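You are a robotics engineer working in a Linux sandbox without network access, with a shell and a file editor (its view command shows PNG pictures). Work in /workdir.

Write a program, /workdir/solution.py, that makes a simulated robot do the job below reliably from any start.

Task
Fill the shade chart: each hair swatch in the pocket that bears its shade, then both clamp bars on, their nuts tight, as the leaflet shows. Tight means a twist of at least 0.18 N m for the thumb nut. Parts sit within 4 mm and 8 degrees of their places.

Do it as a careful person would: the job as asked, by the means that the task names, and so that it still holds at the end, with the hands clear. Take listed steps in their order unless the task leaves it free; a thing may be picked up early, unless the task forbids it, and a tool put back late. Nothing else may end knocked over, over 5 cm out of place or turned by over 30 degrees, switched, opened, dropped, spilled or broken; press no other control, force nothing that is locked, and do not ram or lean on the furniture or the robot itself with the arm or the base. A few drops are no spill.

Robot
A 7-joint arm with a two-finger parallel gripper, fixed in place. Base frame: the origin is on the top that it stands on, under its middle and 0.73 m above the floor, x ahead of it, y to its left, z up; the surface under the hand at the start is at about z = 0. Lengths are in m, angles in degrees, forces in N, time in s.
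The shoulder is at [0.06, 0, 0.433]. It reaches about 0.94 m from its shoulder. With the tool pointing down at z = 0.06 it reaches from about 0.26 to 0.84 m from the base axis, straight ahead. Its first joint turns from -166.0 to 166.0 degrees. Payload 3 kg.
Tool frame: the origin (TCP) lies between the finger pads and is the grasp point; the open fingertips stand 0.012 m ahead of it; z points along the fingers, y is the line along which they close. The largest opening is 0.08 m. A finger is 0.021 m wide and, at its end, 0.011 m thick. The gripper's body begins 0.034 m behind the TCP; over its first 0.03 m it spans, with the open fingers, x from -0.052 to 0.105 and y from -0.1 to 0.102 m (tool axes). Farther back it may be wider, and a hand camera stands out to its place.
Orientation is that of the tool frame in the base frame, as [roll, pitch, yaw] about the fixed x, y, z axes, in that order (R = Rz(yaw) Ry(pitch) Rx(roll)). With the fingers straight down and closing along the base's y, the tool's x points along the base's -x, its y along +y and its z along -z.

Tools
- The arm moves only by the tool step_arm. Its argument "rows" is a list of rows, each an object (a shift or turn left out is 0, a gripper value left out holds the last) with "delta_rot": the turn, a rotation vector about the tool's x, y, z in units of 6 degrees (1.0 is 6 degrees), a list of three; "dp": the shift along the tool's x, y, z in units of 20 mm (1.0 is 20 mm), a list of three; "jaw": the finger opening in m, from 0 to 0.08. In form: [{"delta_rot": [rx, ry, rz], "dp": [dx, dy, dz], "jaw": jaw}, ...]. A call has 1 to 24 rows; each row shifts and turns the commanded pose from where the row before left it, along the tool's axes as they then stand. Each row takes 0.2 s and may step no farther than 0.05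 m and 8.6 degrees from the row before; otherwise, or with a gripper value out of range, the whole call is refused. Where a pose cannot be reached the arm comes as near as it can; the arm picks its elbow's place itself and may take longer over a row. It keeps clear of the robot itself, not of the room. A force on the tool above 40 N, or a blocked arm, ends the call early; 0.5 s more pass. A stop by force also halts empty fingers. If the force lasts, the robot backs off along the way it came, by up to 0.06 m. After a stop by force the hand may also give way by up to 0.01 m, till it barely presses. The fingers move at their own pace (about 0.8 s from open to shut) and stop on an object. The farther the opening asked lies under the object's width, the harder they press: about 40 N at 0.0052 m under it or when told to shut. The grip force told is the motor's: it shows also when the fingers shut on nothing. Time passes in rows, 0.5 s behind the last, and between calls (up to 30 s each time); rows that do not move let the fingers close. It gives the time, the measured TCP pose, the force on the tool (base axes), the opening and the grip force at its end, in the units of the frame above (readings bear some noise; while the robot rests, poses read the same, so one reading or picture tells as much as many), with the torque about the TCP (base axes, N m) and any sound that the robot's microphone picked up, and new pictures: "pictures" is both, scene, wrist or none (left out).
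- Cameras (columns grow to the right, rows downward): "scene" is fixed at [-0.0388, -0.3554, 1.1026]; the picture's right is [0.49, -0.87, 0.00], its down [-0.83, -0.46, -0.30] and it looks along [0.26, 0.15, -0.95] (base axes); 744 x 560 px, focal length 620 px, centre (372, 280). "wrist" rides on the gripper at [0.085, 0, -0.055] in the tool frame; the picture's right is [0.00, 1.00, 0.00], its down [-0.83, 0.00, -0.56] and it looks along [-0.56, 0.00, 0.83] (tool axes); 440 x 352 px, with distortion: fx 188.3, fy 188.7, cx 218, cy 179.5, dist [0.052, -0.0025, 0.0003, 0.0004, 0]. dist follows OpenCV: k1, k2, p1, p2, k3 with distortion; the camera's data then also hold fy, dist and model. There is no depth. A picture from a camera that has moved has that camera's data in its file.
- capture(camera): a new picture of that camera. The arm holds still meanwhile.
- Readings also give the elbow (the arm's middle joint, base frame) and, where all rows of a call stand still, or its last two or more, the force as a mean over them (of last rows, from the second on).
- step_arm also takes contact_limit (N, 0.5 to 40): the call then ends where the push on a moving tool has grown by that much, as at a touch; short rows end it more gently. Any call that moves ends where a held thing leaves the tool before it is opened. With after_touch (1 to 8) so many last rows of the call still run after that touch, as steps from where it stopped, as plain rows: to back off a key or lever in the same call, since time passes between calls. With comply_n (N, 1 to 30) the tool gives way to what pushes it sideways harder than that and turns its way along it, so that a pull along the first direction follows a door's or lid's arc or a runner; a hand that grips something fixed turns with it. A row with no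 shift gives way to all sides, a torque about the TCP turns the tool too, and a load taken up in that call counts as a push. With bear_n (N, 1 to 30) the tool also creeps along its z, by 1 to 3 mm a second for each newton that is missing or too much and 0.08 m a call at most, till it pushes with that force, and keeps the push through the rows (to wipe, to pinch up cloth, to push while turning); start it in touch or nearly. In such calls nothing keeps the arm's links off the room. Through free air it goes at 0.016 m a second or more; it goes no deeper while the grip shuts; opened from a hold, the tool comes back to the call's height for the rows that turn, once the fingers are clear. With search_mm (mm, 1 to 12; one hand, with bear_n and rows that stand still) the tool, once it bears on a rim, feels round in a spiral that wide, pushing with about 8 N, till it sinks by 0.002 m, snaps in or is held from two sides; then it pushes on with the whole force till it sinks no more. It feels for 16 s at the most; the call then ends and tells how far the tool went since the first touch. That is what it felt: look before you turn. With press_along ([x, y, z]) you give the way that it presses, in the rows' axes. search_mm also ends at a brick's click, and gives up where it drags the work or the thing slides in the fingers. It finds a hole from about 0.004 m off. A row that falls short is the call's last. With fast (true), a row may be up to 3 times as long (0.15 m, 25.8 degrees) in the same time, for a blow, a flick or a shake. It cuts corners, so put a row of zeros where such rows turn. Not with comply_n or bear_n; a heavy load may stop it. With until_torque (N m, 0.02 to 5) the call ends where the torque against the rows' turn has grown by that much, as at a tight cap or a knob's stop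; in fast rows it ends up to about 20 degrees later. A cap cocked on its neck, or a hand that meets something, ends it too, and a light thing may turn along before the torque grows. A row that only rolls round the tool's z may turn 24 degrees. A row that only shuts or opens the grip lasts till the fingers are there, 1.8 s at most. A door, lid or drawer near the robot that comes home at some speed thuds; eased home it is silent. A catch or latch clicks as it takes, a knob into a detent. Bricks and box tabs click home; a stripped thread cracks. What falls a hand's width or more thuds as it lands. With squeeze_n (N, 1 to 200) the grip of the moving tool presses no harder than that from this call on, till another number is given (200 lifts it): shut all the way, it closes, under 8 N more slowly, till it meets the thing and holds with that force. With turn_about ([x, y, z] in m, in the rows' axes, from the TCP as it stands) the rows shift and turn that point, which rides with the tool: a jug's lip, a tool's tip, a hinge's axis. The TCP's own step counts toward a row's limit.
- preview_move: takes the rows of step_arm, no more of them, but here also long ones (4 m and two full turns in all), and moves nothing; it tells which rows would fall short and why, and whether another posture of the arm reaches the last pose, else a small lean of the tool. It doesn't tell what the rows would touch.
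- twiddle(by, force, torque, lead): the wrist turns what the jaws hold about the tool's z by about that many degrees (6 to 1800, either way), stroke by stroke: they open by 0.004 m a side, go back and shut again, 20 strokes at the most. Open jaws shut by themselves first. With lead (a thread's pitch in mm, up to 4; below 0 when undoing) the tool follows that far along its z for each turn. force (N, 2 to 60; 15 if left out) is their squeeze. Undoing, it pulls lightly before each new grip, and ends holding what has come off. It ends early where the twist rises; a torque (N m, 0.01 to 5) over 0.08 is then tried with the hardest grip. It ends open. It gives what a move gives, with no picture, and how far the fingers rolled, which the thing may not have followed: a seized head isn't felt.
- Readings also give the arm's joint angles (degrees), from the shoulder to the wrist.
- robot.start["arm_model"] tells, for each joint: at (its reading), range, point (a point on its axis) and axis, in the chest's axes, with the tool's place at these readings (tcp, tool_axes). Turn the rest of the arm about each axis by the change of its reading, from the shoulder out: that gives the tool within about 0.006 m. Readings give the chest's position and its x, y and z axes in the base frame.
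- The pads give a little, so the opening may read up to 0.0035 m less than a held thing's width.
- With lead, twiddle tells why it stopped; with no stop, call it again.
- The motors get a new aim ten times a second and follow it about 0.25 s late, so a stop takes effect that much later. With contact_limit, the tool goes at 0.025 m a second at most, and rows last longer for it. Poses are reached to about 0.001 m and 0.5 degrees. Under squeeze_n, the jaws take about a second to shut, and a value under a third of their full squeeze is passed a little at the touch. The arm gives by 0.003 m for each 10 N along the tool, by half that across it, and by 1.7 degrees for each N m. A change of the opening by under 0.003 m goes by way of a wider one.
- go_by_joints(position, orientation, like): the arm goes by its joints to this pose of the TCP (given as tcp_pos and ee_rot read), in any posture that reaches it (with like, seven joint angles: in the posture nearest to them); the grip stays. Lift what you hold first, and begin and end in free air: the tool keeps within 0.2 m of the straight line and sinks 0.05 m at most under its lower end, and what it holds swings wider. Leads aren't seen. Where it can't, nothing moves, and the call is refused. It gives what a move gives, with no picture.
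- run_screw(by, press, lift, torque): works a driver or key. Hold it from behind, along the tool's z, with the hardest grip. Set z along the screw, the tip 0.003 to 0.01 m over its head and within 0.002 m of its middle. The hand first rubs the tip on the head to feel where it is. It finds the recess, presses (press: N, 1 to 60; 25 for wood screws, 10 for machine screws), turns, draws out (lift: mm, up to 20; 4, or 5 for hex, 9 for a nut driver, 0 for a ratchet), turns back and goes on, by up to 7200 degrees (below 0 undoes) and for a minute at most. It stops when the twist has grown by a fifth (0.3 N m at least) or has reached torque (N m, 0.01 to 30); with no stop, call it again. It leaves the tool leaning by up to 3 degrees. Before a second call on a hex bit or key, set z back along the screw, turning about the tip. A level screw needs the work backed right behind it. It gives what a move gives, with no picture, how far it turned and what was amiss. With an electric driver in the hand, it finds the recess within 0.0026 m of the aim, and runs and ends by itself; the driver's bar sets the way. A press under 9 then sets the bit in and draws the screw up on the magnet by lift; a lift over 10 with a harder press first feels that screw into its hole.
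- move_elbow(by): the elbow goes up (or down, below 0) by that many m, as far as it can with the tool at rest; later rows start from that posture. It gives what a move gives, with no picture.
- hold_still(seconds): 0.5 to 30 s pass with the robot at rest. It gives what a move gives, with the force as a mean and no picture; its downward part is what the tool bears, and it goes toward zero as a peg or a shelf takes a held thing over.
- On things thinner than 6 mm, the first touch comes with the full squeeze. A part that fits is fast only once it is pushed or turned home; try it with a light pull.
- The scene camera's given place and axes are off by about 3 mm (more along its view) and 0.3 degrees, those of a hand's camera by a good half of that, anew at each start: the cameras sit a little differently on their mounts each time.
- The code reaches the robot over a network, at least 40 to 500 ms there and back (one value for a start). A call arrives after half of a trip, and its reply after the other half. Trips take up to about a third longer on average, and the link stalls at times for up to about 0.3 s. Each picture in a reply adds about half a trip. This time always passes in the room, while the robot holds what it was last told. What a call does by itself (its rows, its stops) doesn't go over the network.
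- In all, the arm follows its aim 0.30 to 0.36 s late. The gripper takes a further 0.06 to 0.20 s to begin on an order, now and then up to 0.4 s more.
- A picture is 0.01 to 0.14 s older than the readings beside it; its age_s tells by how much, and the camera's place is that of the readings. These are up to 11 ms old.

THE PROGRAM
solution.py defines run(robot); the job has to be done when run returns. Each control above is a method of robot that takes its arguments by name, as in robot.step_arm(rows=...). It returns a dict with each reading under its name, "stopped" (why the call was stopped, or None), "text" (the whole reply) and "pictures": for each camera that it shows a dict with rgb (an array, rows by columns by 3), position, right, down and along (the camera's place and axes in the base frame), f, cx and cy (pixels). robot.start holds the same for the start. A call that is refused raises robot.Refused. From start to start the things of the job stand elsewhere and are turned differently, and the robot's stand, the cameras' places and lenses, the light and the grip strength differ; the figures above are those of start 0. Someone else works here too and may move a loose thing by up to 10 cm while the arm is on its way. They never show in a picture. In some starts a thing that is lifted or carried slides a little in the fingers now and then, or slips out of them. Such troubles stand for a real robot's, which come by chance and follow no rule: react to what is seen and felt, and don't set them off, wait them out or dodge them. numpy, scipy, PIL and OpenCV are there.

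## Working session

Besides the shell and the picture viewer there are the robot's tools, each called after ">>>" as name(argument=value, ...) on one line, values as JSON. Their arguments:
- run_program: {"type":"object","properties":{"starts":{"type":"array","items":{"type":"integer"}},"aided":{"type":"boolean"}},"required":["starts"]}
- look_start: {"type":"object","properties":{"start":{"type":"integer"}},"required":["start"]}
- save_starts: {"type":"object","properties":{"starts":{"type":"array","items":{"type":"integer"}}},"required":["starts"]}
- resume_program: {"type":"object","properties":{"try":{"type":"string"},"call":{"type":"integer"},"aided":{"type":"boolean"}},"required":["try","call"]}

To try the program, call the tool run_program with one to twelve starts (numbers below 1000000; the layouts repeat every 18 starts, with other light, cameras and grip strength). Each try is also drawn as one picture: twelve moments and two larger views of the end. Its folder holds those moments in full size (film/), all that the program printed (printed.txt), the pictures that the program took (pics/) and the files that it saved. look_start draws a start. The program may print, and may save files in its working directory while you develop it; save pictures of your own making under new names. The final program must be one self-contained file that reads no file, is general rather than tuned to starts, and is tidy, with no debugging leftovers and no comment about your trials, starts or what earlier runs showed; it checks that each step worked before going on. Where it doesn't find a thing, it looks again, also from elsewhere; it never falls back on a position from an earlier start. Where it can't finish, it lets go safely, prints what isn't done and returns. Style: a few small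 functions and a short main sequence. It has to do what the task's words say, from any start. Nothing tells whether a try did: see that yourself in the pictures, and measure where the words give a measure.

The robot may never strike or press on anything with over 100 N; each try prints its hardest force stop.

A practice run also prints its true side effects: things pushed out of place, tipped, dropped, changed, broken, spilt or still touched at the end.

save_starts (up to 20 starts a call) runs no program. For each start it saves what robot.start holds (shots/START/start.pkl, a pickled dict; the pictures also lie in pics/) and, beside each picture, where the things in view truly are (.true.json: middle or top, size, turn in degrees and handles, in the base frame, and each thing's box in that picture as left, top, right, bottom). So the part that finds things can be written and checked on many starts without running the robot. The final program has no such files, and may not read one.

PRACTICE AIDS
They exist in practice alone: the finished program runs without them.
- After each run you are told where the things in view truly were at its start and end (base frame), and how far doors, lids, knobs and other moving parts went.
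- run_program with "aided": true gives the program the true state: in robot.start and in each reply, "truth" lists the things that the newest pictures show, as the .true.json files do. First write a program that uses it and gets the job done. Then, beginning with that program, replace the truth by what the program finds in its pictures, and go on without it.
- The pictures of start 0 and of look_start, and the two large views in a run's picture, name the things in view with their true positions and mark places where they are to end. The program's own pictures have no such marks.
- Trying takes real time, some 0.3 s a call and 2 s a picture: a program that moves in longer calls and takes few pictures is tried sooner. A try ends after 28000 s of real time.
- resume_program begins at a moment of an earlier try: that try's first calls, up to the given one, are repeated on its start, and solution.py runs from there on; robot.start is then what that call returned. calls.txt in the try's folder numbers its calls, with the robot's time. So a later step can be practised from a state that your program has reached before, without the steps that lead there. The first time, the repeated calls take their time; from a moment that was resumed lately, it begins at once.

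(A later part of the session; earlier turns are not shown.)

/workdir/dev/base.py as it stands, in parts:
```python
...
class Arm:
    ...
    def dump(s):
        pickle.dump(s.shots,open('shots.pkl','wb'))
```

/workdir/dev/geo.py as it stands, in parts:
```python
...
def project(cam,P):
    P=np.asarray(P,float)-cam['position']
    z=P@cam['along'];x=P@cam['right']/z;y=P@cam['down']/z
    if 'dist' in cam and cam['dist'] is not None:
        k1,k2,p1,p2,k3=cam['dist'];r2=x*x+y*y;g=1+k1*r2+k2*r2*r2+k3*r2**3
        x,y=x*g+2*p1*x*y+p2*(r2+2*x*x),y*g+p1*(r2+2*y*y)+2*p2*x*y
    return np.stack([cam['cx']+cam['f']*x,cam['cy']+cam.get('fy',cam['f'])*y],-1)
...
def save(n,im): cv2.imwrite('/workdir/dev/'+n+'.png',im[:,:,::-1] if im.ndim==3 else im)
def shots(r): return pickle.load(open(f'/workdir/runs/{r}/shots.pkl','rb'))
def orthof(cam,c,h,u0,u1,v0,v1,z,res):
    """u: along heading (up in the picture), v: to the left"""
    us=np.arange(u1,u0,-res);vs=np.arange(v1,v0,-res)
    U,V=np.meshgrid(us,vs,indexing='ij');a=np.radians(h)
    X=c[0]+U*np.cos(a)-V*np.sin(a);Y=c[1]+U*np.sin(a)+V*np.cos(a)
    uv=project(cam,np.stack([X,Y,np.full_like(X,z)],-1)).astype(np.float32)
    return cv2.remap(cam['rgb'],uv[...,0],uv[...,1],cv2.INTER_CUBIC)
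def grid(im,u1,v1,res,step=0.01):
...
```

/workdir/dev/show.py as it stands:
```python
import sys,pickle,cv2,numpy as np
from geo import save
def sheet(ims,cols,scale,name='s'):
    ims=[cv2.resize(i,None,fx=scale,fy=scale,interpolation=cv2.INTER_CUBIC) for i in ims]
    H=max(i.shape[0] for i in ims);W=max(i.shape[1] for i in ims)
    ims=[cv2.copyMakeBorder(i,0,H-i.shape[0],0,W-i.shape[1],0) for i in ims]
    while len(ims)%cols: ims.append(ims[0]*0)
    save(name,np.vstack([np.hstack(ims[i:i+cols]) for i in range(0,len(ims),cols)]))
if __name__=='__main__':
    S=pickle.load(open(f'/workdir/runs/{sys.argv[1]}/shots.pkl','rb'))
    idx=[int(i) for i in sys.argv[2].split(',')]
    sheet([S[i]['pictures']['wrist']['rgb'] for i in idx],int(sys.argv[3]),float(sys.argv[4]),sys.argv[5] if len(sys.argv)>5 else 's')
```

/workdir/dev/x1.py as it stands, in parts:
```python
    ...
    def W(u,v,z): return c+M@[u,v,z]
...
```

```bash
cd /workdir; d=$(ls -d runs/* | tail -1); echo $d; grep -v -e '^chest' -e '^ee_rot' -e '^joint ang' -e '^elbow' -e '^gripper_f' -e '^ft_t' -e '^clock' -e '^joints allow' $d/printed.txt | cut -c1-420
```

```text
runs/004_start0
go [0.4  0.   0.33] err [-0.7 -1.1  0.9] [-0.  -0.3 -0.1] F [-0.4, 0.5, 0.3] gap 0.0799 None t 1.4 q [ -1 -29   1 164   1  45   9]
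go [ 0.3657 -0.1054  0.2   ] err [-0.5 -0.1 -0.5] [-0.   0.1 -0. ] F [-0.2, -0.5, -0.6] gap 0.0799 None t 3.6 q [-10  -5 -10 170  -4  16  -6]
go [ 0.3559 -0.1037  0.13  ] err [-2.4 -0.  -0.7] [-0.   0.1 -0. ] F [0.4, -0.6, 0.8] gap 0.0799 None t 5.4 q [-16  13   1 168  15  -1 -20]
go [ 0.3451 -0.0509  0.15  ] err [-0.8  1.1  0.6] [-0.2  0.1  0. ] F [0.1, -0.9, -0.3] gap 0.0799 None t 8.0 q [-12   5   1 174  -2   1 -43]
go [ 0.3165 -0.0965  0.18  ] err [-0.4  0.2 -0.5] [ 0.1 -0.2  0.1] F [0.4, -0.1, -0.7] gap 0.0799 None t 13.0 q [  91   30  -88  171   76   31 -150]
go [ 0.3254 -0.0473  0.1   ] err [ 0.7  0.6 -0.4] [ 0.1 -0.1  0.3] F [-1.0, 0.4, -0.1] gap 0.0799 None t 14.9 q [  70   39  -52  161  104   30 -160]
go [ 0.2968 -0.0929  0.2   ] err [  4.2   7.5 -17.2] [ 0.1 -0.1  7.4] F [0.4, 0.2, 0.5] gap 0.0799 None t 17.7 q [  99   45  -88  173   85   45 -189]
go [ 0.2968 -0.0929  0.15  ] err [ 5.7  8.8 -2. ] [-0.2  0.1 21.3] F [0.0, 0.9, -0.1] gap 0.0799 None t 20.6 q [   4    6   -6  174   59    0 -209]
go [ 0.3308 -0.0178  0.08  ] err [31.  -9.1 -4.8] [-0.1 -0.1 21.1] F [0.4, 0.5, -0.9] gap 0.0799 None t 22.9 q [ -16   30   20  161   46  -14 -192]
go [ 0.3022 -0.1752  0.08  ] err [-24.1  10.3  -2.4] [ 0.  -0.1 21. ] F [-0.4, 0.2, 0.1] gap 0.0799 None t 25.0 q [ -40   27    4  170    7  -17 -191]
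go [ 0.3165 -0.0965  0.15  ] err [ 3.   1.7 -3.3] [ 0.  -0.1 21.2] F [1.3, 0.0, 0.2] gap 0.0799 None t 28.8 q [  -3    7   -4  172   45    1 -111]
go [ 0.3657 -0.1054  0.15  ] err [ -2.7 -15.1  -2.6] [-0.2  0.1 21.3] F [0.0, 0.4, -0.5] gap 0.0799 None t 32.6 q [ 23  13 -32 164  50   9 -27]
go [ 0.3165 -0.0965  0.18  ] err [ 4.3  1.1 -2.8] [-0.   0.2 21. ] F [-0.8, -0.4, 0.2] gap 0.0799 None t 36.3 q [ 92  13 -95 172  57  15  63]
go [ 0.3076 -0.1457  0.1   ] err [-13.4   9.5  -3.1] [-0.   0.2 20.9] F [0.4, -0.1, -0.8] gap 0.0799 None t 38.9 q [ 52  41 -53 161 104  33  21]
go [ 0.3776 -0.0568  0.06  ] err [ 15.2 -22.1  -2.9] [ 0.2  0.  21. ] F [0.1, 0.3, -0.7] gap 0.0799 None t 41.0 q [ 52  48 -43 147 100  31  40]
go [ 0.3597 -0.1552  0.06  ] err [-19.6  -8.5  -3.7] [ 0.2  0.1 21. ] F [0.8, 0.4, -0.1] gap 0.0799 None t 43.0 q [ 43  52 -48 150 104  37  22]
go [ 0.3362 -0.1001  0.1   ] err [ 0.3 -4.5 -3.8] [ 0.   0.  21.1] F [-0.8, -0.4, -0.7] gap 0.0799 None t 45.5 q [ 60  44 -54 158 101  35 -12]
go [ 0.3952 -0.1108  0.1   ] err [ -7.3 -25.4  -3. ] [ 0.   0.3 21.2] F [-0.2, 0.1, -0.4] gap 0.0799 None t 48.1 q [ 55  50 -57 150  93  40 -52]
go [ 0.4385 -0.0404  0.05  ] err [ 13.7 -44.8  -5.9] [ 0.1  0.4 21.3] F [-0.1, -0.2, 0.2] gap 0.0799 None t 50.1 q [ 53  57 -48 138  95  39 -42]
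go [ 0.411  -0.1919  0.05  ] err [-38.7 -24.8  -3.3] [ 0.   0.3 21.3] F [0.3, 0.9, -0.1] gap 0.0799 None t 52.3 q [ 39  63 -52 141 101  46 -65]
go [ 0.3549 -0.1817  0.04  ] err [ 11.3 -35.1   5.9] [ 0.6 -0.4 20.8] F [-0.4, -1.0, -0.6] gap 0.0711 stopped in row 3: the force on the tool passed its limit at 44 N (the readings are from after the stop); the commanded pose is now the measured one t 53.7 q [ 39  63 -52 142 103  45 -67]
go [ 0.3549 -0.1817  0.04  ] err [-0.7 -0.4 -0.1] [ 0.  -0.2  0. ] F [-0.5, 0.4, -0.4] gap 0.0196 None t 56.3 q [ 44  62 -50 146 107  45 -88]
go [ 0.3549 -0.1817  0.04  ] err [-0.8 -0.4 -0.1] [ 0.  -0.2  0. ] F [-0.4, -0.3, 0.4] gap 0.0001 None t 58.6 q [ 44  62 -50 146 107  45 -88]
go [ 0.3224 -0.1758  0.08  ] err [-0.3  0.5 -0.8] [ 0.  -0.3 -0. ] F [-0.9, 0.0, -0.8] gap 0.0001 None t 60.2 q [ 50  56 -56 154 104  45 -89]
go [ 0.3224 -0.1758  0.04  ] err [-0.4 -0.8 -0.4] [ 0.  -0.2  0. ] F [0.4, -0.3, 0.9] gap 0.0001 None t 61.4 q [ 45  61 -49 150 111  45 -92]
go [ 0.3224 -0.1758  0.01  ] err [-0.5 -0.8 12.1] [ 0.  -0.2  0. ] F [0.3, -0.2, 0.5] gap 0.0001 stopped in row 11: the force on the tool changed by as much as was asked; the commanded pose now lies on the row's line, as far along as the tool got t 64.5 q [ 44  64 -47 148 114  45 -93]
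tcp_pos: [0.3219, -0.1766, 0.0221]
wrist_force: [0.3, -0.2, 0.5]
finger_gap: 0.0001
stops so far: 1, the hardest at 44 N
stopped in row 11: the force on the tool changed by as much as was asked; the commanded pose now lies on the row's line, as far along as the tool got
TOUCH [ 0.3219 -0.1766  0.0221]
go [ 0.3224 -0.1758  0.08  ] err [-2.7  0.4  1.2] [ 0.  -0.3  0.1] F [0.2, 0.2, 0.1] gap 0.0001 None t 65.8 q [ 49  54 -55 154 104  43 -90]
go [ 0.3549 -0.1817  0.08  ] err [-1.3  0.3 -0.7] [ 0.  -0.1  0.1] F [0.1, 0.8, 0.0] gap 0.0001 None t 67.0 q [ 48  56 -56 150 100  44 -85]
go [ 0.3549 -0.1817  0.04  ] err [-0.7  1.1 -2.3] [0.1 0.  0. ] F [-0.2, -1.2, -0.7] gap 0.0001 None t 68.2 q [ 44  61 -49 145 106  44 -88]
go [ 0.3549 -0.1817  0.01  ] err [ 0.   0.1 17.9] [-0.  0.  0.] F [-0.2, 1.3, 0.5] gap 0.0001 stopped in row 8: the force on the tool changed by as much as was asked; the commanded pose now lies on the row's line, as far along as the tool got t 70.7 q [ 43  63 -48 144 108  44 -88]
tcp_pos: [0.3549, -0.1816, 0.0279]
wrist_force: [-0.2, 1.3, 0.5]
finger_gap: 0.0001
stops so far: 1, the hardest at 44 N
stopped in row 8: the force on the tool changed by as much as was asked; the commanded pose now lies on the row's line, as far along as the tool got
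TOUCH [ 0.3549 -0.1816  0.0279]
go [ 0.3549 -0.1817  0.08  ] err [-0.3  0.2 -0.3] [0.1 0.  0. ] F [-0.3, 0.0, -0.2] gap 0.0001 None t 72.1 q [ 48  55 -55 150  99  43 -85]
go [ 0.3686 -0.106   0.08  ] err [-0.2  0.8 -2.1] [0.2 0.  0.1] F [0.5, 0.9, 0.2] gap 0.0001 None t 73.5 q [ 59  50 -52 152 101  38 -74]
go [ 0.3686 -0.106   0.07  ] err [-0.1  0.5 -2.3] [0.1 0.  0. ] F [-0.1, -0.1, -0.9] gap 0.0001 None t 74.7 q [ 57  52 -51 151 103  39 -76]
go [ 0.3686 -0.106   0.04  ] err [-0.1  0.4 24.8] [0.1 0.  0. ] F [0.0, -0.1, 1.1] gap 0.0001 stopped in row 5: the force on the tool changed by as much as was asked; the commanded pose now lies on the row's line, as far along as the tool got t 76.5 q [ 57  53 -50 151 103  39 -76]
tcp_pos: [0.3685, -0.1056, 0.0648]
wrist_force: [0.0, -0.1, 1.1]
finger_gap: 0.0001
stops so far: 1, the hardest at 44 N
stopped in row 5: the force on the tool changed by as much as was asked; the commanded pose now lies on the row's line, as far along as the tool got
TOUCH [ 0.3685 -0.1056  0.0648]
go [ 0.3686 -0.106   0.08  ] err [ 0.1 -0.6 -1.3] [0.1 0.  0. ] F [-0.1, -0.4, 0.7] gap 0.0001 None t 77.7 q [ 58  50 -52 152 100  38 -75]
go [0.3948 0.0377 0.08  ] err [0.3 1.  0.4] [0.2 0.  0. ] F [0.3, 0.9, -0.1] gap 0.0001 None t 79.5 q [ 74  43 -46 150  95  29 -49]
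go [0.3948 0.0377 0.07  ] err [-0.6  0.4  0.5] [0.1 0.  0. ] F [0.4, -0.1, 0.9] gap 0.0001 None t 80.7 q [ 73  45 -44 149  98  30 -51]
go [0.3948 0.0377 0.04  ] err [-0.9  0.1 14.6] [0.1 0.  0. ] F [-0.8, -0.4, 0.7] gap 0.0001 stopped in row 11: the force on the tool changed by as much as was asked; the commanded pose now lies on the row's line, as far along as the tool got t 83.7 q [ 71  48 -42 148 101  30 -53]
tcp_pos: [0.3939, 0.0378, 0.0546]
wrist_force: [-0.8, -0.4, 0.7]
finger_gap: 0.0001
stops so far: 1, the hardest at 44 N
stopped in row 11: the force on the tool changed by as much as was asked; the commanded pose now lies on the row's line, as far along as the tool got
TOUCH [0.3939 0.0378 0.0546]
go [0.3948 0.0377 0.08  ] err [-0.4 -1.1 -0.6] [0.1 0.  0. ] F [0.8, -0.7, -0.1] gap 0.0001 None t 84.9 q [ 73  43 -45 150  96  29 -50]
go [ 0.4346 -0.118   0.08  ] err [ 1.1  0.7 -1.1] [ 0.   0.1 -0.1] F [-0.5, -0.1, 0.7] gap 0.0001 None t 86.9 q [ 53  53 -53 142  91  39 -67]
go [ 0.4346 -0.118   0.03  ] err [ 0.9  0.2 -1.5] [-0.1  0.2 -0.1] F [-0.1, 0.4, -0.6] gap 0.0001 None t 88.3 q [ 48  60 -46 137  99  39 -71]
go [ 0.4346 -0.118   0.    ] err [ 1.   0.7 12.1] [-0.1  0.2 -0.1] F [-1.4, -0.6, 1.0] gap 0.0001 stopped in row 11: the force on the tool changed by as much as was asked; the commanded pose now lies on the row's line, as far along as the tool got t 91.3 q [ 46  62 -44 135 101  39 -72]
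tcp_pos: [0.4356, -0.1173, 0.0121]
wrist_force: [-1.4, -0.6, 1.0]
finger_gap: 0.0001
stops so far: 1, the hardest at 44 N
stopped in row 11: the force on the tool changed by as much as was asked; the commanded pose now lies on the row's line, as far along as the tool got
TOUCH [ 0.4356 -0.1173  0.0121]
go [ 0.4346 -0.118   0.08  ] err [-2.6 -0.4 -1.4] [-0.1 -0.1 -0.1] F [-0.5, 0.3, 0.3] gap 0.0001 None t 92.7 q [ 52  52 -52 143  92  38 -68]
go [ 0.3165 -0.0965  0.12  ] err [-1.4 -1.4  1.4] [-0.1 -0.2 -0.2] F [-0.1, 0.6, 1.5] gap 0.0299 None t 94.5 q [ 66  37 -60 164  98  31 -76]
0 -0.115 [ 0.244 -0.2    0.03 ] every row is in reach
0 -0.04 [ 0.257 -0.126  0.03 ] would fall short: row 2 (row 2: the arm would meet the robot's body; short by 0.003 m and 0.0 degrees; no clear posture reaches the last pose from here; it does with the tool turned by [-15.0, 3.0, 0.0] degrees about the base axes)
0 0 [ 0.264 -0.087  0.03 ] every row is in reach
0 0.04 [ 0.272 -0.048  0.03 ] every row is in reach
0 0.115 [0.285 0.026 0.03 ] every row is in reach
180 -0.115 [ 0.244 -0.2    0.03 ] every row is in reach
180 -0.04 [ 0.257 -0.126  0.03 ] every row is in reach
180 0 [ 0.264 -0.087  0.03 ] would fall short: row 2 (row 2: joint 6 at its end (1 is at the shoulder); short by 0.005 m and 0.0 degrees; another posture of the arm reaches the last pose)
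180 0.04 [ 0.272 -0.048  0.03 ] would fall short: row 2 (row 2: the arm would meet the robot's body; short by 0.015 m and 0.0 degrees; another posture of the arm reaches the last pose)
180 0.115 [0.285 0.026 0.03 ] would fall short: row 2 (row 2: the arm would meet the robot's body; short by 0.011 m and 0.0 degrees; another posture of the arm reaches the last pose)
90 -0.115 [ 0.244 -0.2    0.03 ] every row is in reach
90 -0.04 [ 0.257 -0.126  0.03 ] every row is in reach
90 0 [ 0.264 -0.087  0.03 ] every row is in reach
90 0.04 [ 0.272 -0.048  0.03 ] every row is in reach
90 0.115 [0.285 0.026 0.03 ] every row is in reach
-90 -0.115 [ 0.244 -0.2    0.03 ] every row is in reach
-90 -0.04 [ 0.257 -0.126  0.03 ] every row is in reach
-90 0 [ 0.264 -0.087  0.03 ] every row is in reach
-90 0.04 [ 0.272 -0.048  0.03 ] every row is in reach
-90 0.115 [0.285 0.026 0.03 ] every row is in reach
```

```bash
cd /workdir/dev; cat > cal.py <<'E'
from geo import *
from scipy.spatial.transform import Rotation as Rot
from scipy.optimize import least_squares
from scipy.ndimage import map_coordinates,gaussian_filter1d
def corr(cam,d):
    A=np.stack([cam['right'],cam['down'],cam['along']],1)
    u,_,vt=np.linalg.svd(A);A=u@vt
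    B=A@Rot.from_rotvec(d[3:6]).as_matrix()
    c=dict(cam);c.update(position=cam['position']+A@d[:3],right=B[:,0],down=B[:,1],along=B[:,2]);return c
def model(g):
    pitch,first,row,hw,top,bw,bt,bb=g
    P=[];N=[]
    for r in (1,-1):
        for s in (1,-1):
            for k in range(3):
                v=s*(first+k*pitch);u=r*row
                for t in (-.011,-.005,0,.005,.011): P.append((u+top,v+t));N.append((1,0))
                for t in (.003,.006):
                    P.append((u+top-t,v+hw));N.append((0,1));P.append((u+top-t,v-hw));N.append((0,-1))
    for v in np.linspace(-.16,.16,20): P.append((bt,v));N.append((-1,0));P.append((bb,v));N.append((1,0))
    for u in (-.11,-.1,-.09,-.08,.015,.025,.075,.085,.095,.105): P.append((u,bw));N.append((0,-1));P.append((u,-bw));N.append((0,1))
    return np.array(P),np.array(N,float)
def world(pose,P,z=None):
    c,s=np.cos(pose[2]),np.sin(pose[2])
    P=np.asarray(P,float)
    return np.stack([pose[0]+c*P[...,0]-s*P[...,1],pose[1]+s*P[...,0]+c*P[...,1],P[...,2] if z is None else np.full(P.shape[:-1],z)],-1)
def measure(cam,pose,P,N,span):
    a=project(cam,world(pose,P,.01));b=project(cam,world(pose,P+N*1e-4,.01));t=project(cam,world(pose,P+N[:,::-1]*1e-4,.01))-a
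    n=np.stack([t[:,1],-t[:,0]],1);n/=np.linalg.norm(n,axis=1)[:,None];n*=np.sign(((b-a)*n).sum(1))[:,None]
    sc=((b-a)*n).sum(1)/1e-4
    ts=np.arange(-12,12.01,.25);uv=a[:,None]+ts[None,:,None]*n[:,None]
    im=cam['rgb'].astype(float).min(2)
    pr=map_coordinates(im,[uv[...,1],uv[...,0]],order=1,mode='nearest')
    gr=gaussian_filter1d(pr,2.5,axis=1,order=1)*4
    gr[np.abs(ts)[None]>np.maximum(1.5,span*sc)[:,None]]=0
    i=gr.argmax(1).clip(1,len(ts)-2);j=np.arange(len(a))
    l,m,r=gr[j,i-1],gr[j,i],gr[j,i+1]
    off=ts[i]+.25*.5*(l-r)/(l-2*m+r-1e-9)
    z=(world(pose,P,.01)-cam['position'])@cam['along']
    ok=(m>6)&(l>0)&(r>0)&(a[:,0]>6)&(a[:,0]<434)&(a[:,1]>6)&(a[:,1]<228)&(z>0.03)
    return np.flatnonzero(ok),(a+off[:,None]*n)[ok],n[ok]
def fit(cams,pose,g,free_g=True,pp=0):
    x=np.r_[pose,np.zeros(6),g]
    for span in (.004,.003,.002,.0015):
        P,N=model(x[9:]);obs=[measure(corr(c,x[3:9]),x[:3],P,N,span) for c in cams]
        def res(x,each=False):
            P,N=model(x[9:]);W=world(x[:3],P,.01)
            r=[((project(corr(c,x[3:9]),W[i])+pp-uv)*n).sum(1) for c,(i,uv,n) in zip(cams,obs)]
            if each: return r
            return np.concatenate(r+[(x[9:]-g)*(1 if free_g else 1e5)])
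        x=least_squares(res,x,loss='cauchy',f_scale=.3,x_scale=1e-3).x
    r=res(x,True)
    print([(len(a),round(float(np.median(np.abs(a))),2)) for a in r])
    print('pose',x[:2],np.degrees(x[2]),'cam',x[3:6]*1e3,np.degrees(x[6:9]),'g',x[9:]*1e3)
    return x
if __name__=='__main__':
    np.set_printoptions(precision=4,suppress=True)
    cams=[s['pictures']['wrist'] for s in shots('004_start0')[:19]+shots('003_start0')[:8]]
    x=fit(cams,[.3075,-.0945,np.radians(-10.3)],np.array([.0385,.039,.053,.015,.024,.166,.11,-.13]))
    x=fit(cams,x[:3],x[9:])
    x2=fit(cams,x[:3],x[9:],pp=-.5)
    pickle.dump(x,open('cal0.pkl','wb'))
E
python cal.py; python show.py 004_start0 7,12,13,17,20,21 3 1.6 s1
```

```text
[(140, 0.19), (138, 0.2), (121, 0.1), (142, 0.13), (86, 0.1), (135, 0.1), (131, 0.19), (69, 0.25), (62, 0.22), (128, 0.09), (118, 0.27), (137, 0.12), (86, 0.15), (47, 0.2), (47, 0.29), (83, 0.12), (94, 0.16), (48, 0.21), (37, 0.28), (140, 0.18), (140, 0.13), (80, 0.16), (106, 0.15), (65, 0.23), (76, 0.19), (85, 0.15), (142, 0.12)]
pose [ 0.3038 -0.0914] -10.283279987322953 cam [ 1.6326 -0.0922  0.6333] [-0.1479  0.1268 -0.0556] g [  38.0581   38.0408   52.6331   14.9258   29.0701  164.1748  114.8875
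 -123.5065]
[(138, 0.19), (138, 0.2), (120, 0.1), (142, 0.14), (86, 0.1), (135, 0.1), (129, 0.21), (69, 0.25), (63, 0.21), (128, 0.09), (118, 0.27), (136, 0.11), (87, 0.15), (47, 0.19), (47, 0.29), (83, 0.12), (93, 0.16), (48, 0.21), (37, 0.28), (138, 0.18), (141, 0.14), (80, 0.16), (107, 0.15), (65, 0.23), (76, 0.18), (86, 0.15), (144, 0.12)]
pose [ 0.315  -0.0934] -10.283847280706594 cam [ 1.6364 -0.0877  0.6341] [-0.1465  0.1254 -0.0548] g [  38.0584   38.0407   52.6334   14.9259   17.6909  164.1926  103.5076
 -134.8846]
[(140, 0.15), (140, 0.19), (121, 0.13), (143, 0.13), (86, 0.15), (137, 0.14), (131, 0.18), (69, 0.16), (61, 0.21), (127, 0.08), (120, 0.29), (136, 0.12), (87, 0.17), (47, 0.22), (47, 0.29), (85, 0.12), (94, 0.12), (47, 0.25), (37, 0.33), (140, 0.15), (142, 0.12), (82, 0.18), (108, 0.14), (65, 0.19), (76, 0.2), (86, 0.13), (145, 0.14)]
pose [ 0.3105 -0.0926] -10.282357394575552 cam [ 1.4704 -0.1691  0.7371] [-0.0344  0.0527 -0.0594] g [  38.055    38.0655   52.6568   14.9213   22.222   164.1459  108.0677
 -130.3223]
```

View /workdir/dev/s1.png

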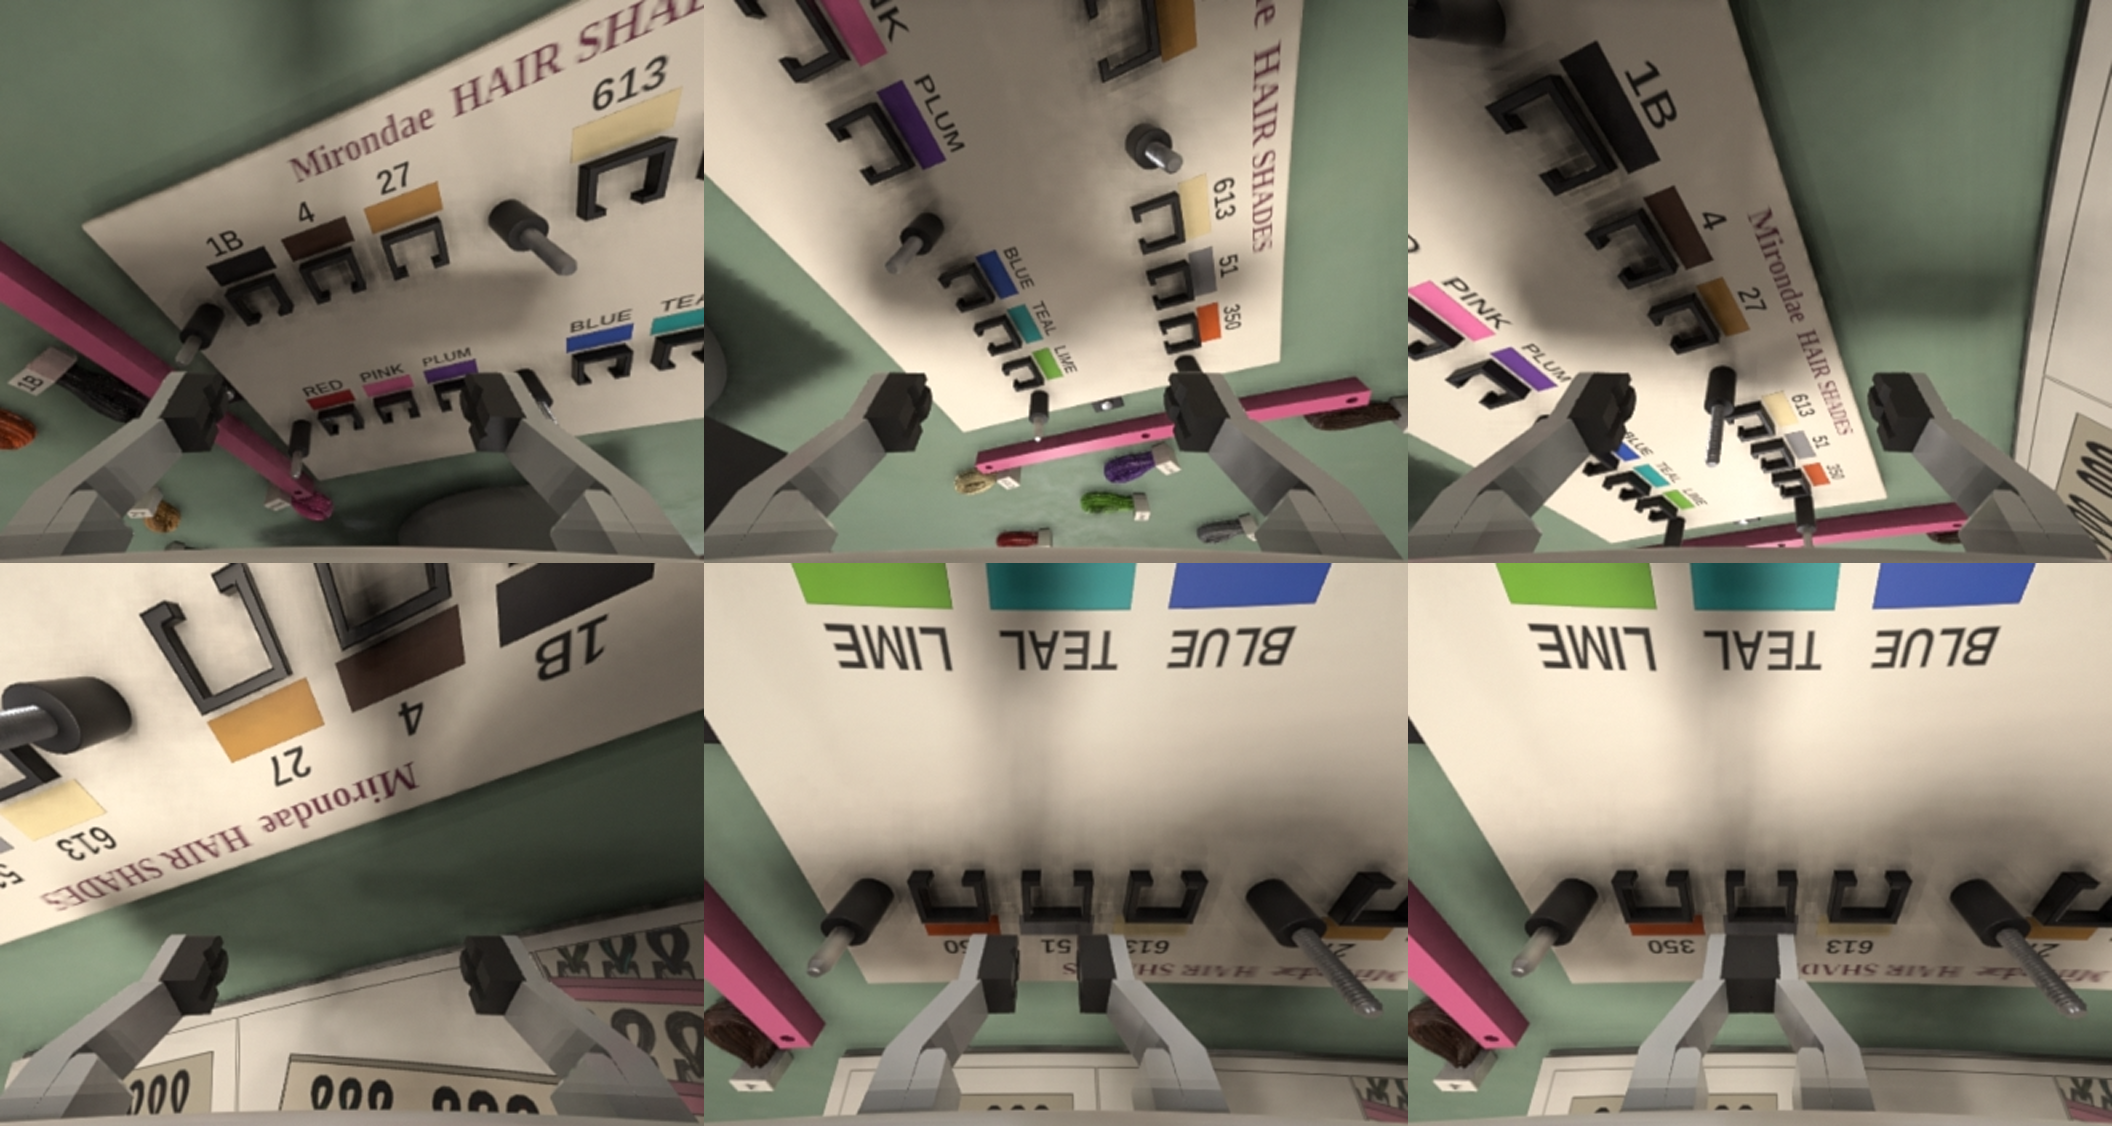

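```bash
cd /workdir/dev; cat > cal2.py <<'E'
from cal import *
np.set_printoptions(precision=4,suppress=True)
SS=shots('004_start0')[:19]+shots('003_start0')[:8]
cams=[s['pictures']['wrist'] for s in SS]
x=pickle.load(open('cal0.pkl','rb'))
P,N=model(x[9:]);obs=[measure(corr(c,x[3:9]),x[:3],P,N,.0015) for c in cams]
def cam2(c,y):
    c=corr(c,y[3:9]);c['f']+=y[17];c['fy']+=y[18];c['cx']+=y[19];c['cy']+=y[20];c['dist']=c['dist']+[y[21],y[22],0,0,0];return c
for w in (1e5,1e-3):
    def res(y,each=False):
        P,N=model(y[9:17]);W=world(y[:3],P,.01)
        r=[((project(cam2(c,y),W[i])-uv)*n).sum(1)+y[23] for c,(i,uv,n) in zip(cams,obs)]
        if each: return r
        return np.concatenate(r+[[(y[13]-.024)*1e4],y[17:23]*w])
    y=least_squares(res,np.r_[x,np.zeros(7)],loss='soft_l1',f_scale=.3,x_scale='jac').x
    print([(round(float(np.median(np.abs(a))),2)) for a in res(y,True)])
    print(y[:3],y[3:6]*1e3,np.degrees(y[6:9]),y[9:17]*1e3,y[17:])
# per-view rigid offsets
for k,(c,(i,uv,n)) in enumerate(zip(cams,obs)):
    P,N=model(x[9:]);W=world(x[:3],P,.01)
    f=lambda d:((project(corr(c,x[3:9]),W[i]+d)-uv)*n).sum(1)
    d=least_squares(f,np.zeros(3),loss='cauchy',f_scale=.3,x_scale=1e-3).x
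    print(k,(d*1e3).round(2),np.median(np.abs(f(d))).round(2),c['age_s'])
E
python cal2.py
```

```text
[0.2, 0.21, 0.11, 0.13, 0.11, 0.09, 0.2, 0.24, 0.19, 0.09, 0.26, 0.13, 0.16, 0.25, 0.3, 0.14, 0.17, 0.22, 0.29, 0.17, 0.16, 0.19, 0.17, 0.23, 0.19, 0.14, 0.13]
[ 0.3089 -0.0923 -0.1799] [ 1.6582 -0.0573  0.6667] [-0.1419  0.1101 -0.0324] [  38.0509   38.0384   52.6244   14.9778   24.      164.1206  109.7617
 -128.5726] [ 0.     -0.     -0.     -0.     -0.     -0.     -0.0481]
[0.16, 0.19, 0.14, 0.13, 0.15, 0.13, 0.19, 0.2, 0.19, 0.09, 0.3, 0.12, 0.18, 0.28, 0.29, 0.14, 0.12, 0.24, 0.33, 0.12, 0.13, 0.21, 0.14, 0.22, 0.21, 0.13, 0.14]
[ 0.3089 -0.0923 -0.1801] [ 1.5328 -0.1101  0.7867] [-0.0802  0.0456 -0.03  ] [  38.0482   38.0487   52.641    14.9851   23.9999  164.092   109.7592
 -128.5525] [ 0.0593  0.0358 -0.4183 -0.2905 -0.001  -0.     -0.0562]
0 [-0.18 -0.23 -0.2 ] 0.09 0.049
1 [-0.14  0.04 -0.19] 0.1 0.032
2 [-0.07  0.23  0.07] 0.09 0.04
3 [ 0.12 -0.11  0.24] 0.1 0.025
4 [0.04 0.24 0.03] 0.08 0.045
5 [0.05 0.18 0.11] 0.09 0.039
6 [ 0.23  0.03 -0.16] 0.12 0.054
7 [ 0.2  -0.26  0.34] 0.21 0.045
8 [-0.06 -0.1   0.29] 0.19 0.038
9 [-0.03 -0.04  0.03] 0.09 0.025
10 [0.29 0.23 0.15] 0.1 0.024
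11 [-0.08 -0.07 -0.05] 0.11 0.047
12 [-0.01  0.05  0.01] 0.14 0.038
13 [-0.15 -0.11 -0.31] 0.14 0.042
14 [-0.01  0.01  0.41] 0.13 0.052
15 [-0.03 -0.1  -0.07] 0.08 0.049
16 [ 0.14  0.04 -0.01] 0.14 0.037
17 [-0.11 -0.18  0.35] 0.15 0.04
18 [ 0.05  0.28 -0.14] 0.16 0.034
19 [-0.02 -0.32 -0.39] 0.12 0.025
20 [-0.14  0.03 -0.26] 0.13 0.045
21 [ 0.26  0.12 -0.08] 0.1 0.055
22 [ 0.12 -0.03 -0.02] 0.11 0.052
23 [-0.2   0.16 -0.03] 0.12 0.028
24 [-0.29 -0.12  0.22] 0.14 0.024
25 [-0.03  0.04  0.1 ] 0.11 0.043
26 [-0.08 -0.12  0.16] 0.12 0.029
```

```bash
cd /workdir/dev; cat > ov.py <<'E'
from cal import *
SS=shots('004_start0')+shots('003_start0')[:8]
d=np.r_[1.6582e-3,-0.0573e-3,0.6667e-3,np.radians([-0.1419,0.1101,-0.0324])]
cams=[corr(s['pictures']['wrist'],d) for s in SS]
pose=[0.3089,-0.0923,-0.1799];h=np.degrees(pose[2])
def o(k,u,v,z,r=.025,res=.0001):
    im=orthof(cams[k],world(pose,[u,v],0),h,-r,r,-r,r,z,res)
    im=(255*(im/255.)**.6).astype(np.uint8)
    return grid(im,r,r,res,.005)
rows=[[o(17,.0525,.038,.016),o(17,.0525,.038,.010),o(13,.0525,.114,.016),o(28,-.0525,.038,.016)],
[o(17,.0525,0,.028),o(12,.0525,0,.0528),o(20,.0525,-.145,.0426),o(20,.0525,-.145,.028)]]
save('o',np.vstack([np.hstack(r) for r in rows]))
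E
python ov.py
```

```text
(no output)
```

View /workdir/dev/o.png

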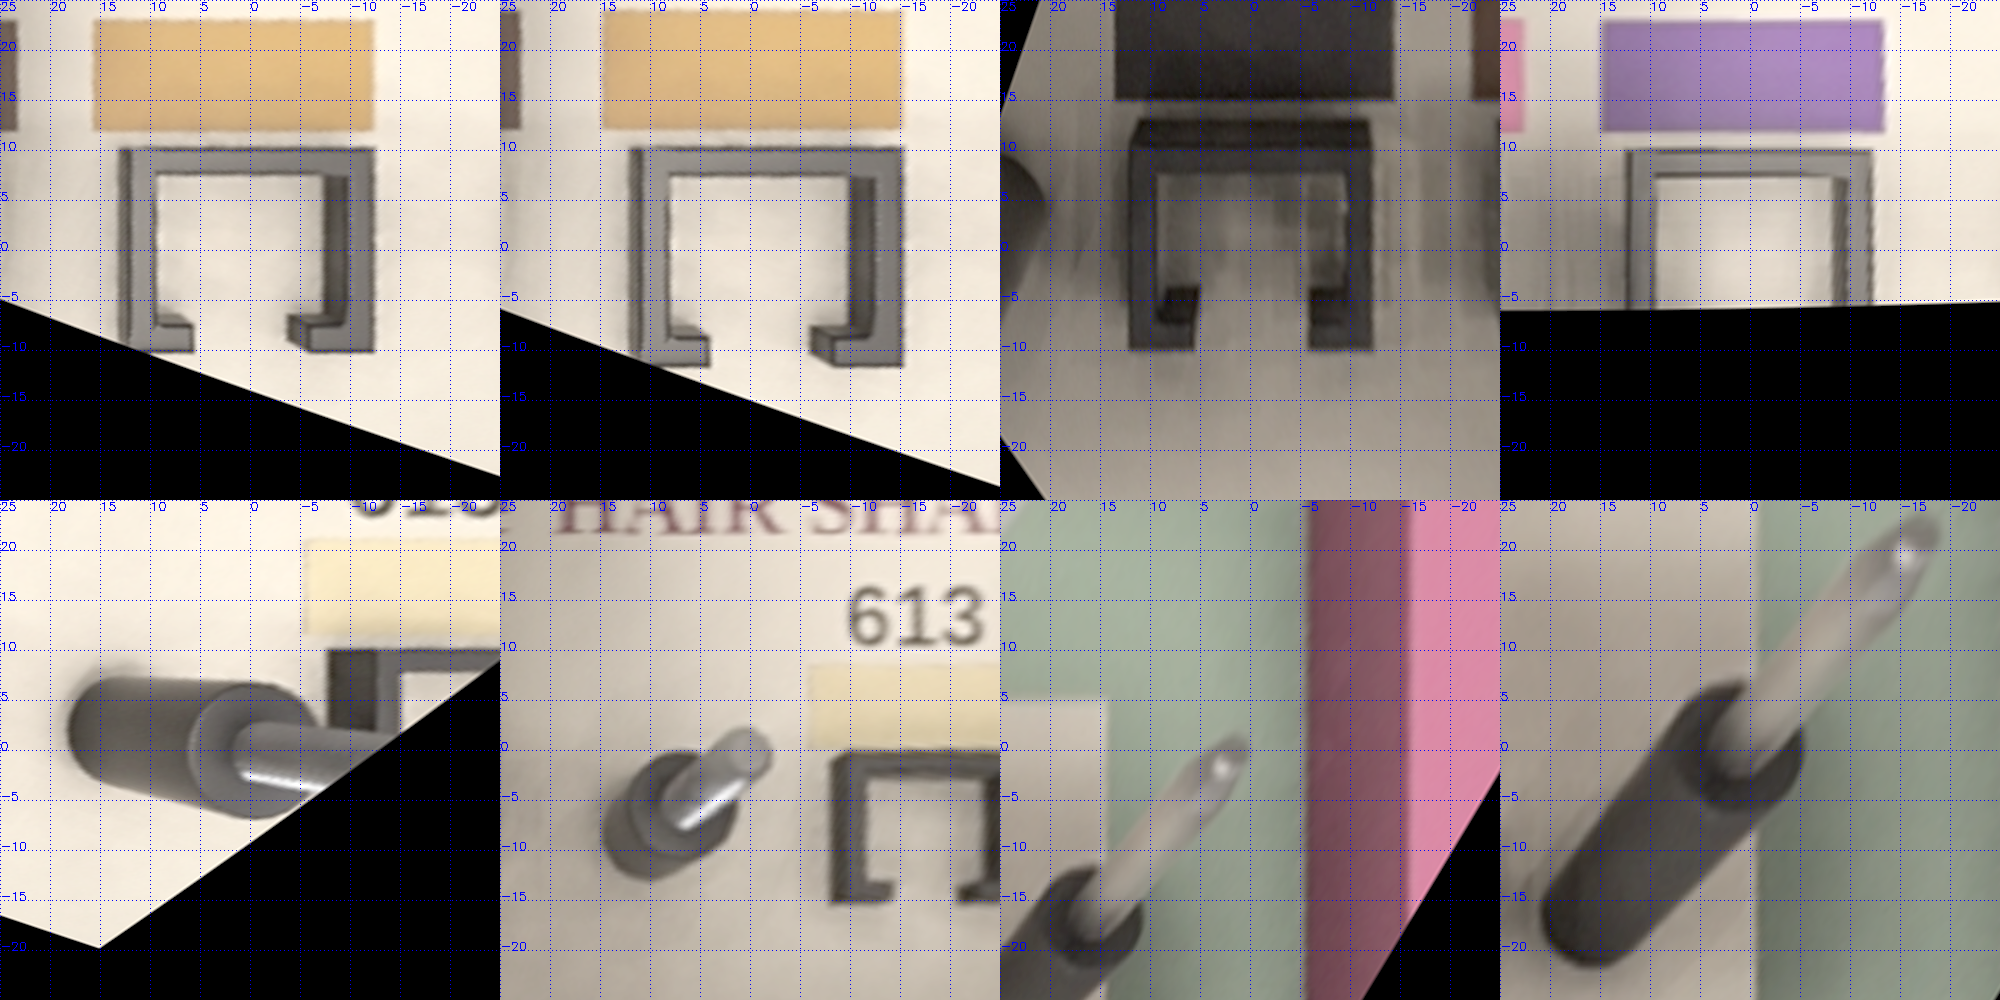

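```bash
cd /workdir/dev; cat > ov2.py <<'E'
from cal import *
SS=shots('003_start0')
d=np.r_[1.6582e-3,-0.0573e-3,0.6667e-3,np.radians([-0.1419,0.1101,-0.0324])]
cams=[corr(s['pictures']['wrist'],d) for s in SS]
def o(k,c,h,z,r=.025,res=.0001,st=.005):
    im=orthof(cams[k],c,h,-r,r,-r,r,z,res)
    im=(255*(im/255.)**.6).astype(np.uint8)
    return grid(im,r,r,res,st)
t=np.array([.285,-.54])+.028*np.array([np.cos(np.radians(11)),np.sin(np.radians(11))])
rows=[[o(9,t,11,.018),o(10,t,11,.018),o(11,t,11,.018),o(9,[.285,-.54],11,.007,.05,.0002,.01)],
[o(11,[.353,-.465],0,.018),o(12,[.353,-.465],0,.018),o(13,[.279,-.31],-10,.012),o(11,[.285,-.54],11,.007,.05,.0002,.01)]]
save('o',np.vstack([np.hstack(r) for r in rows]))
E
python ov2.py
```

```text
(no output)
```

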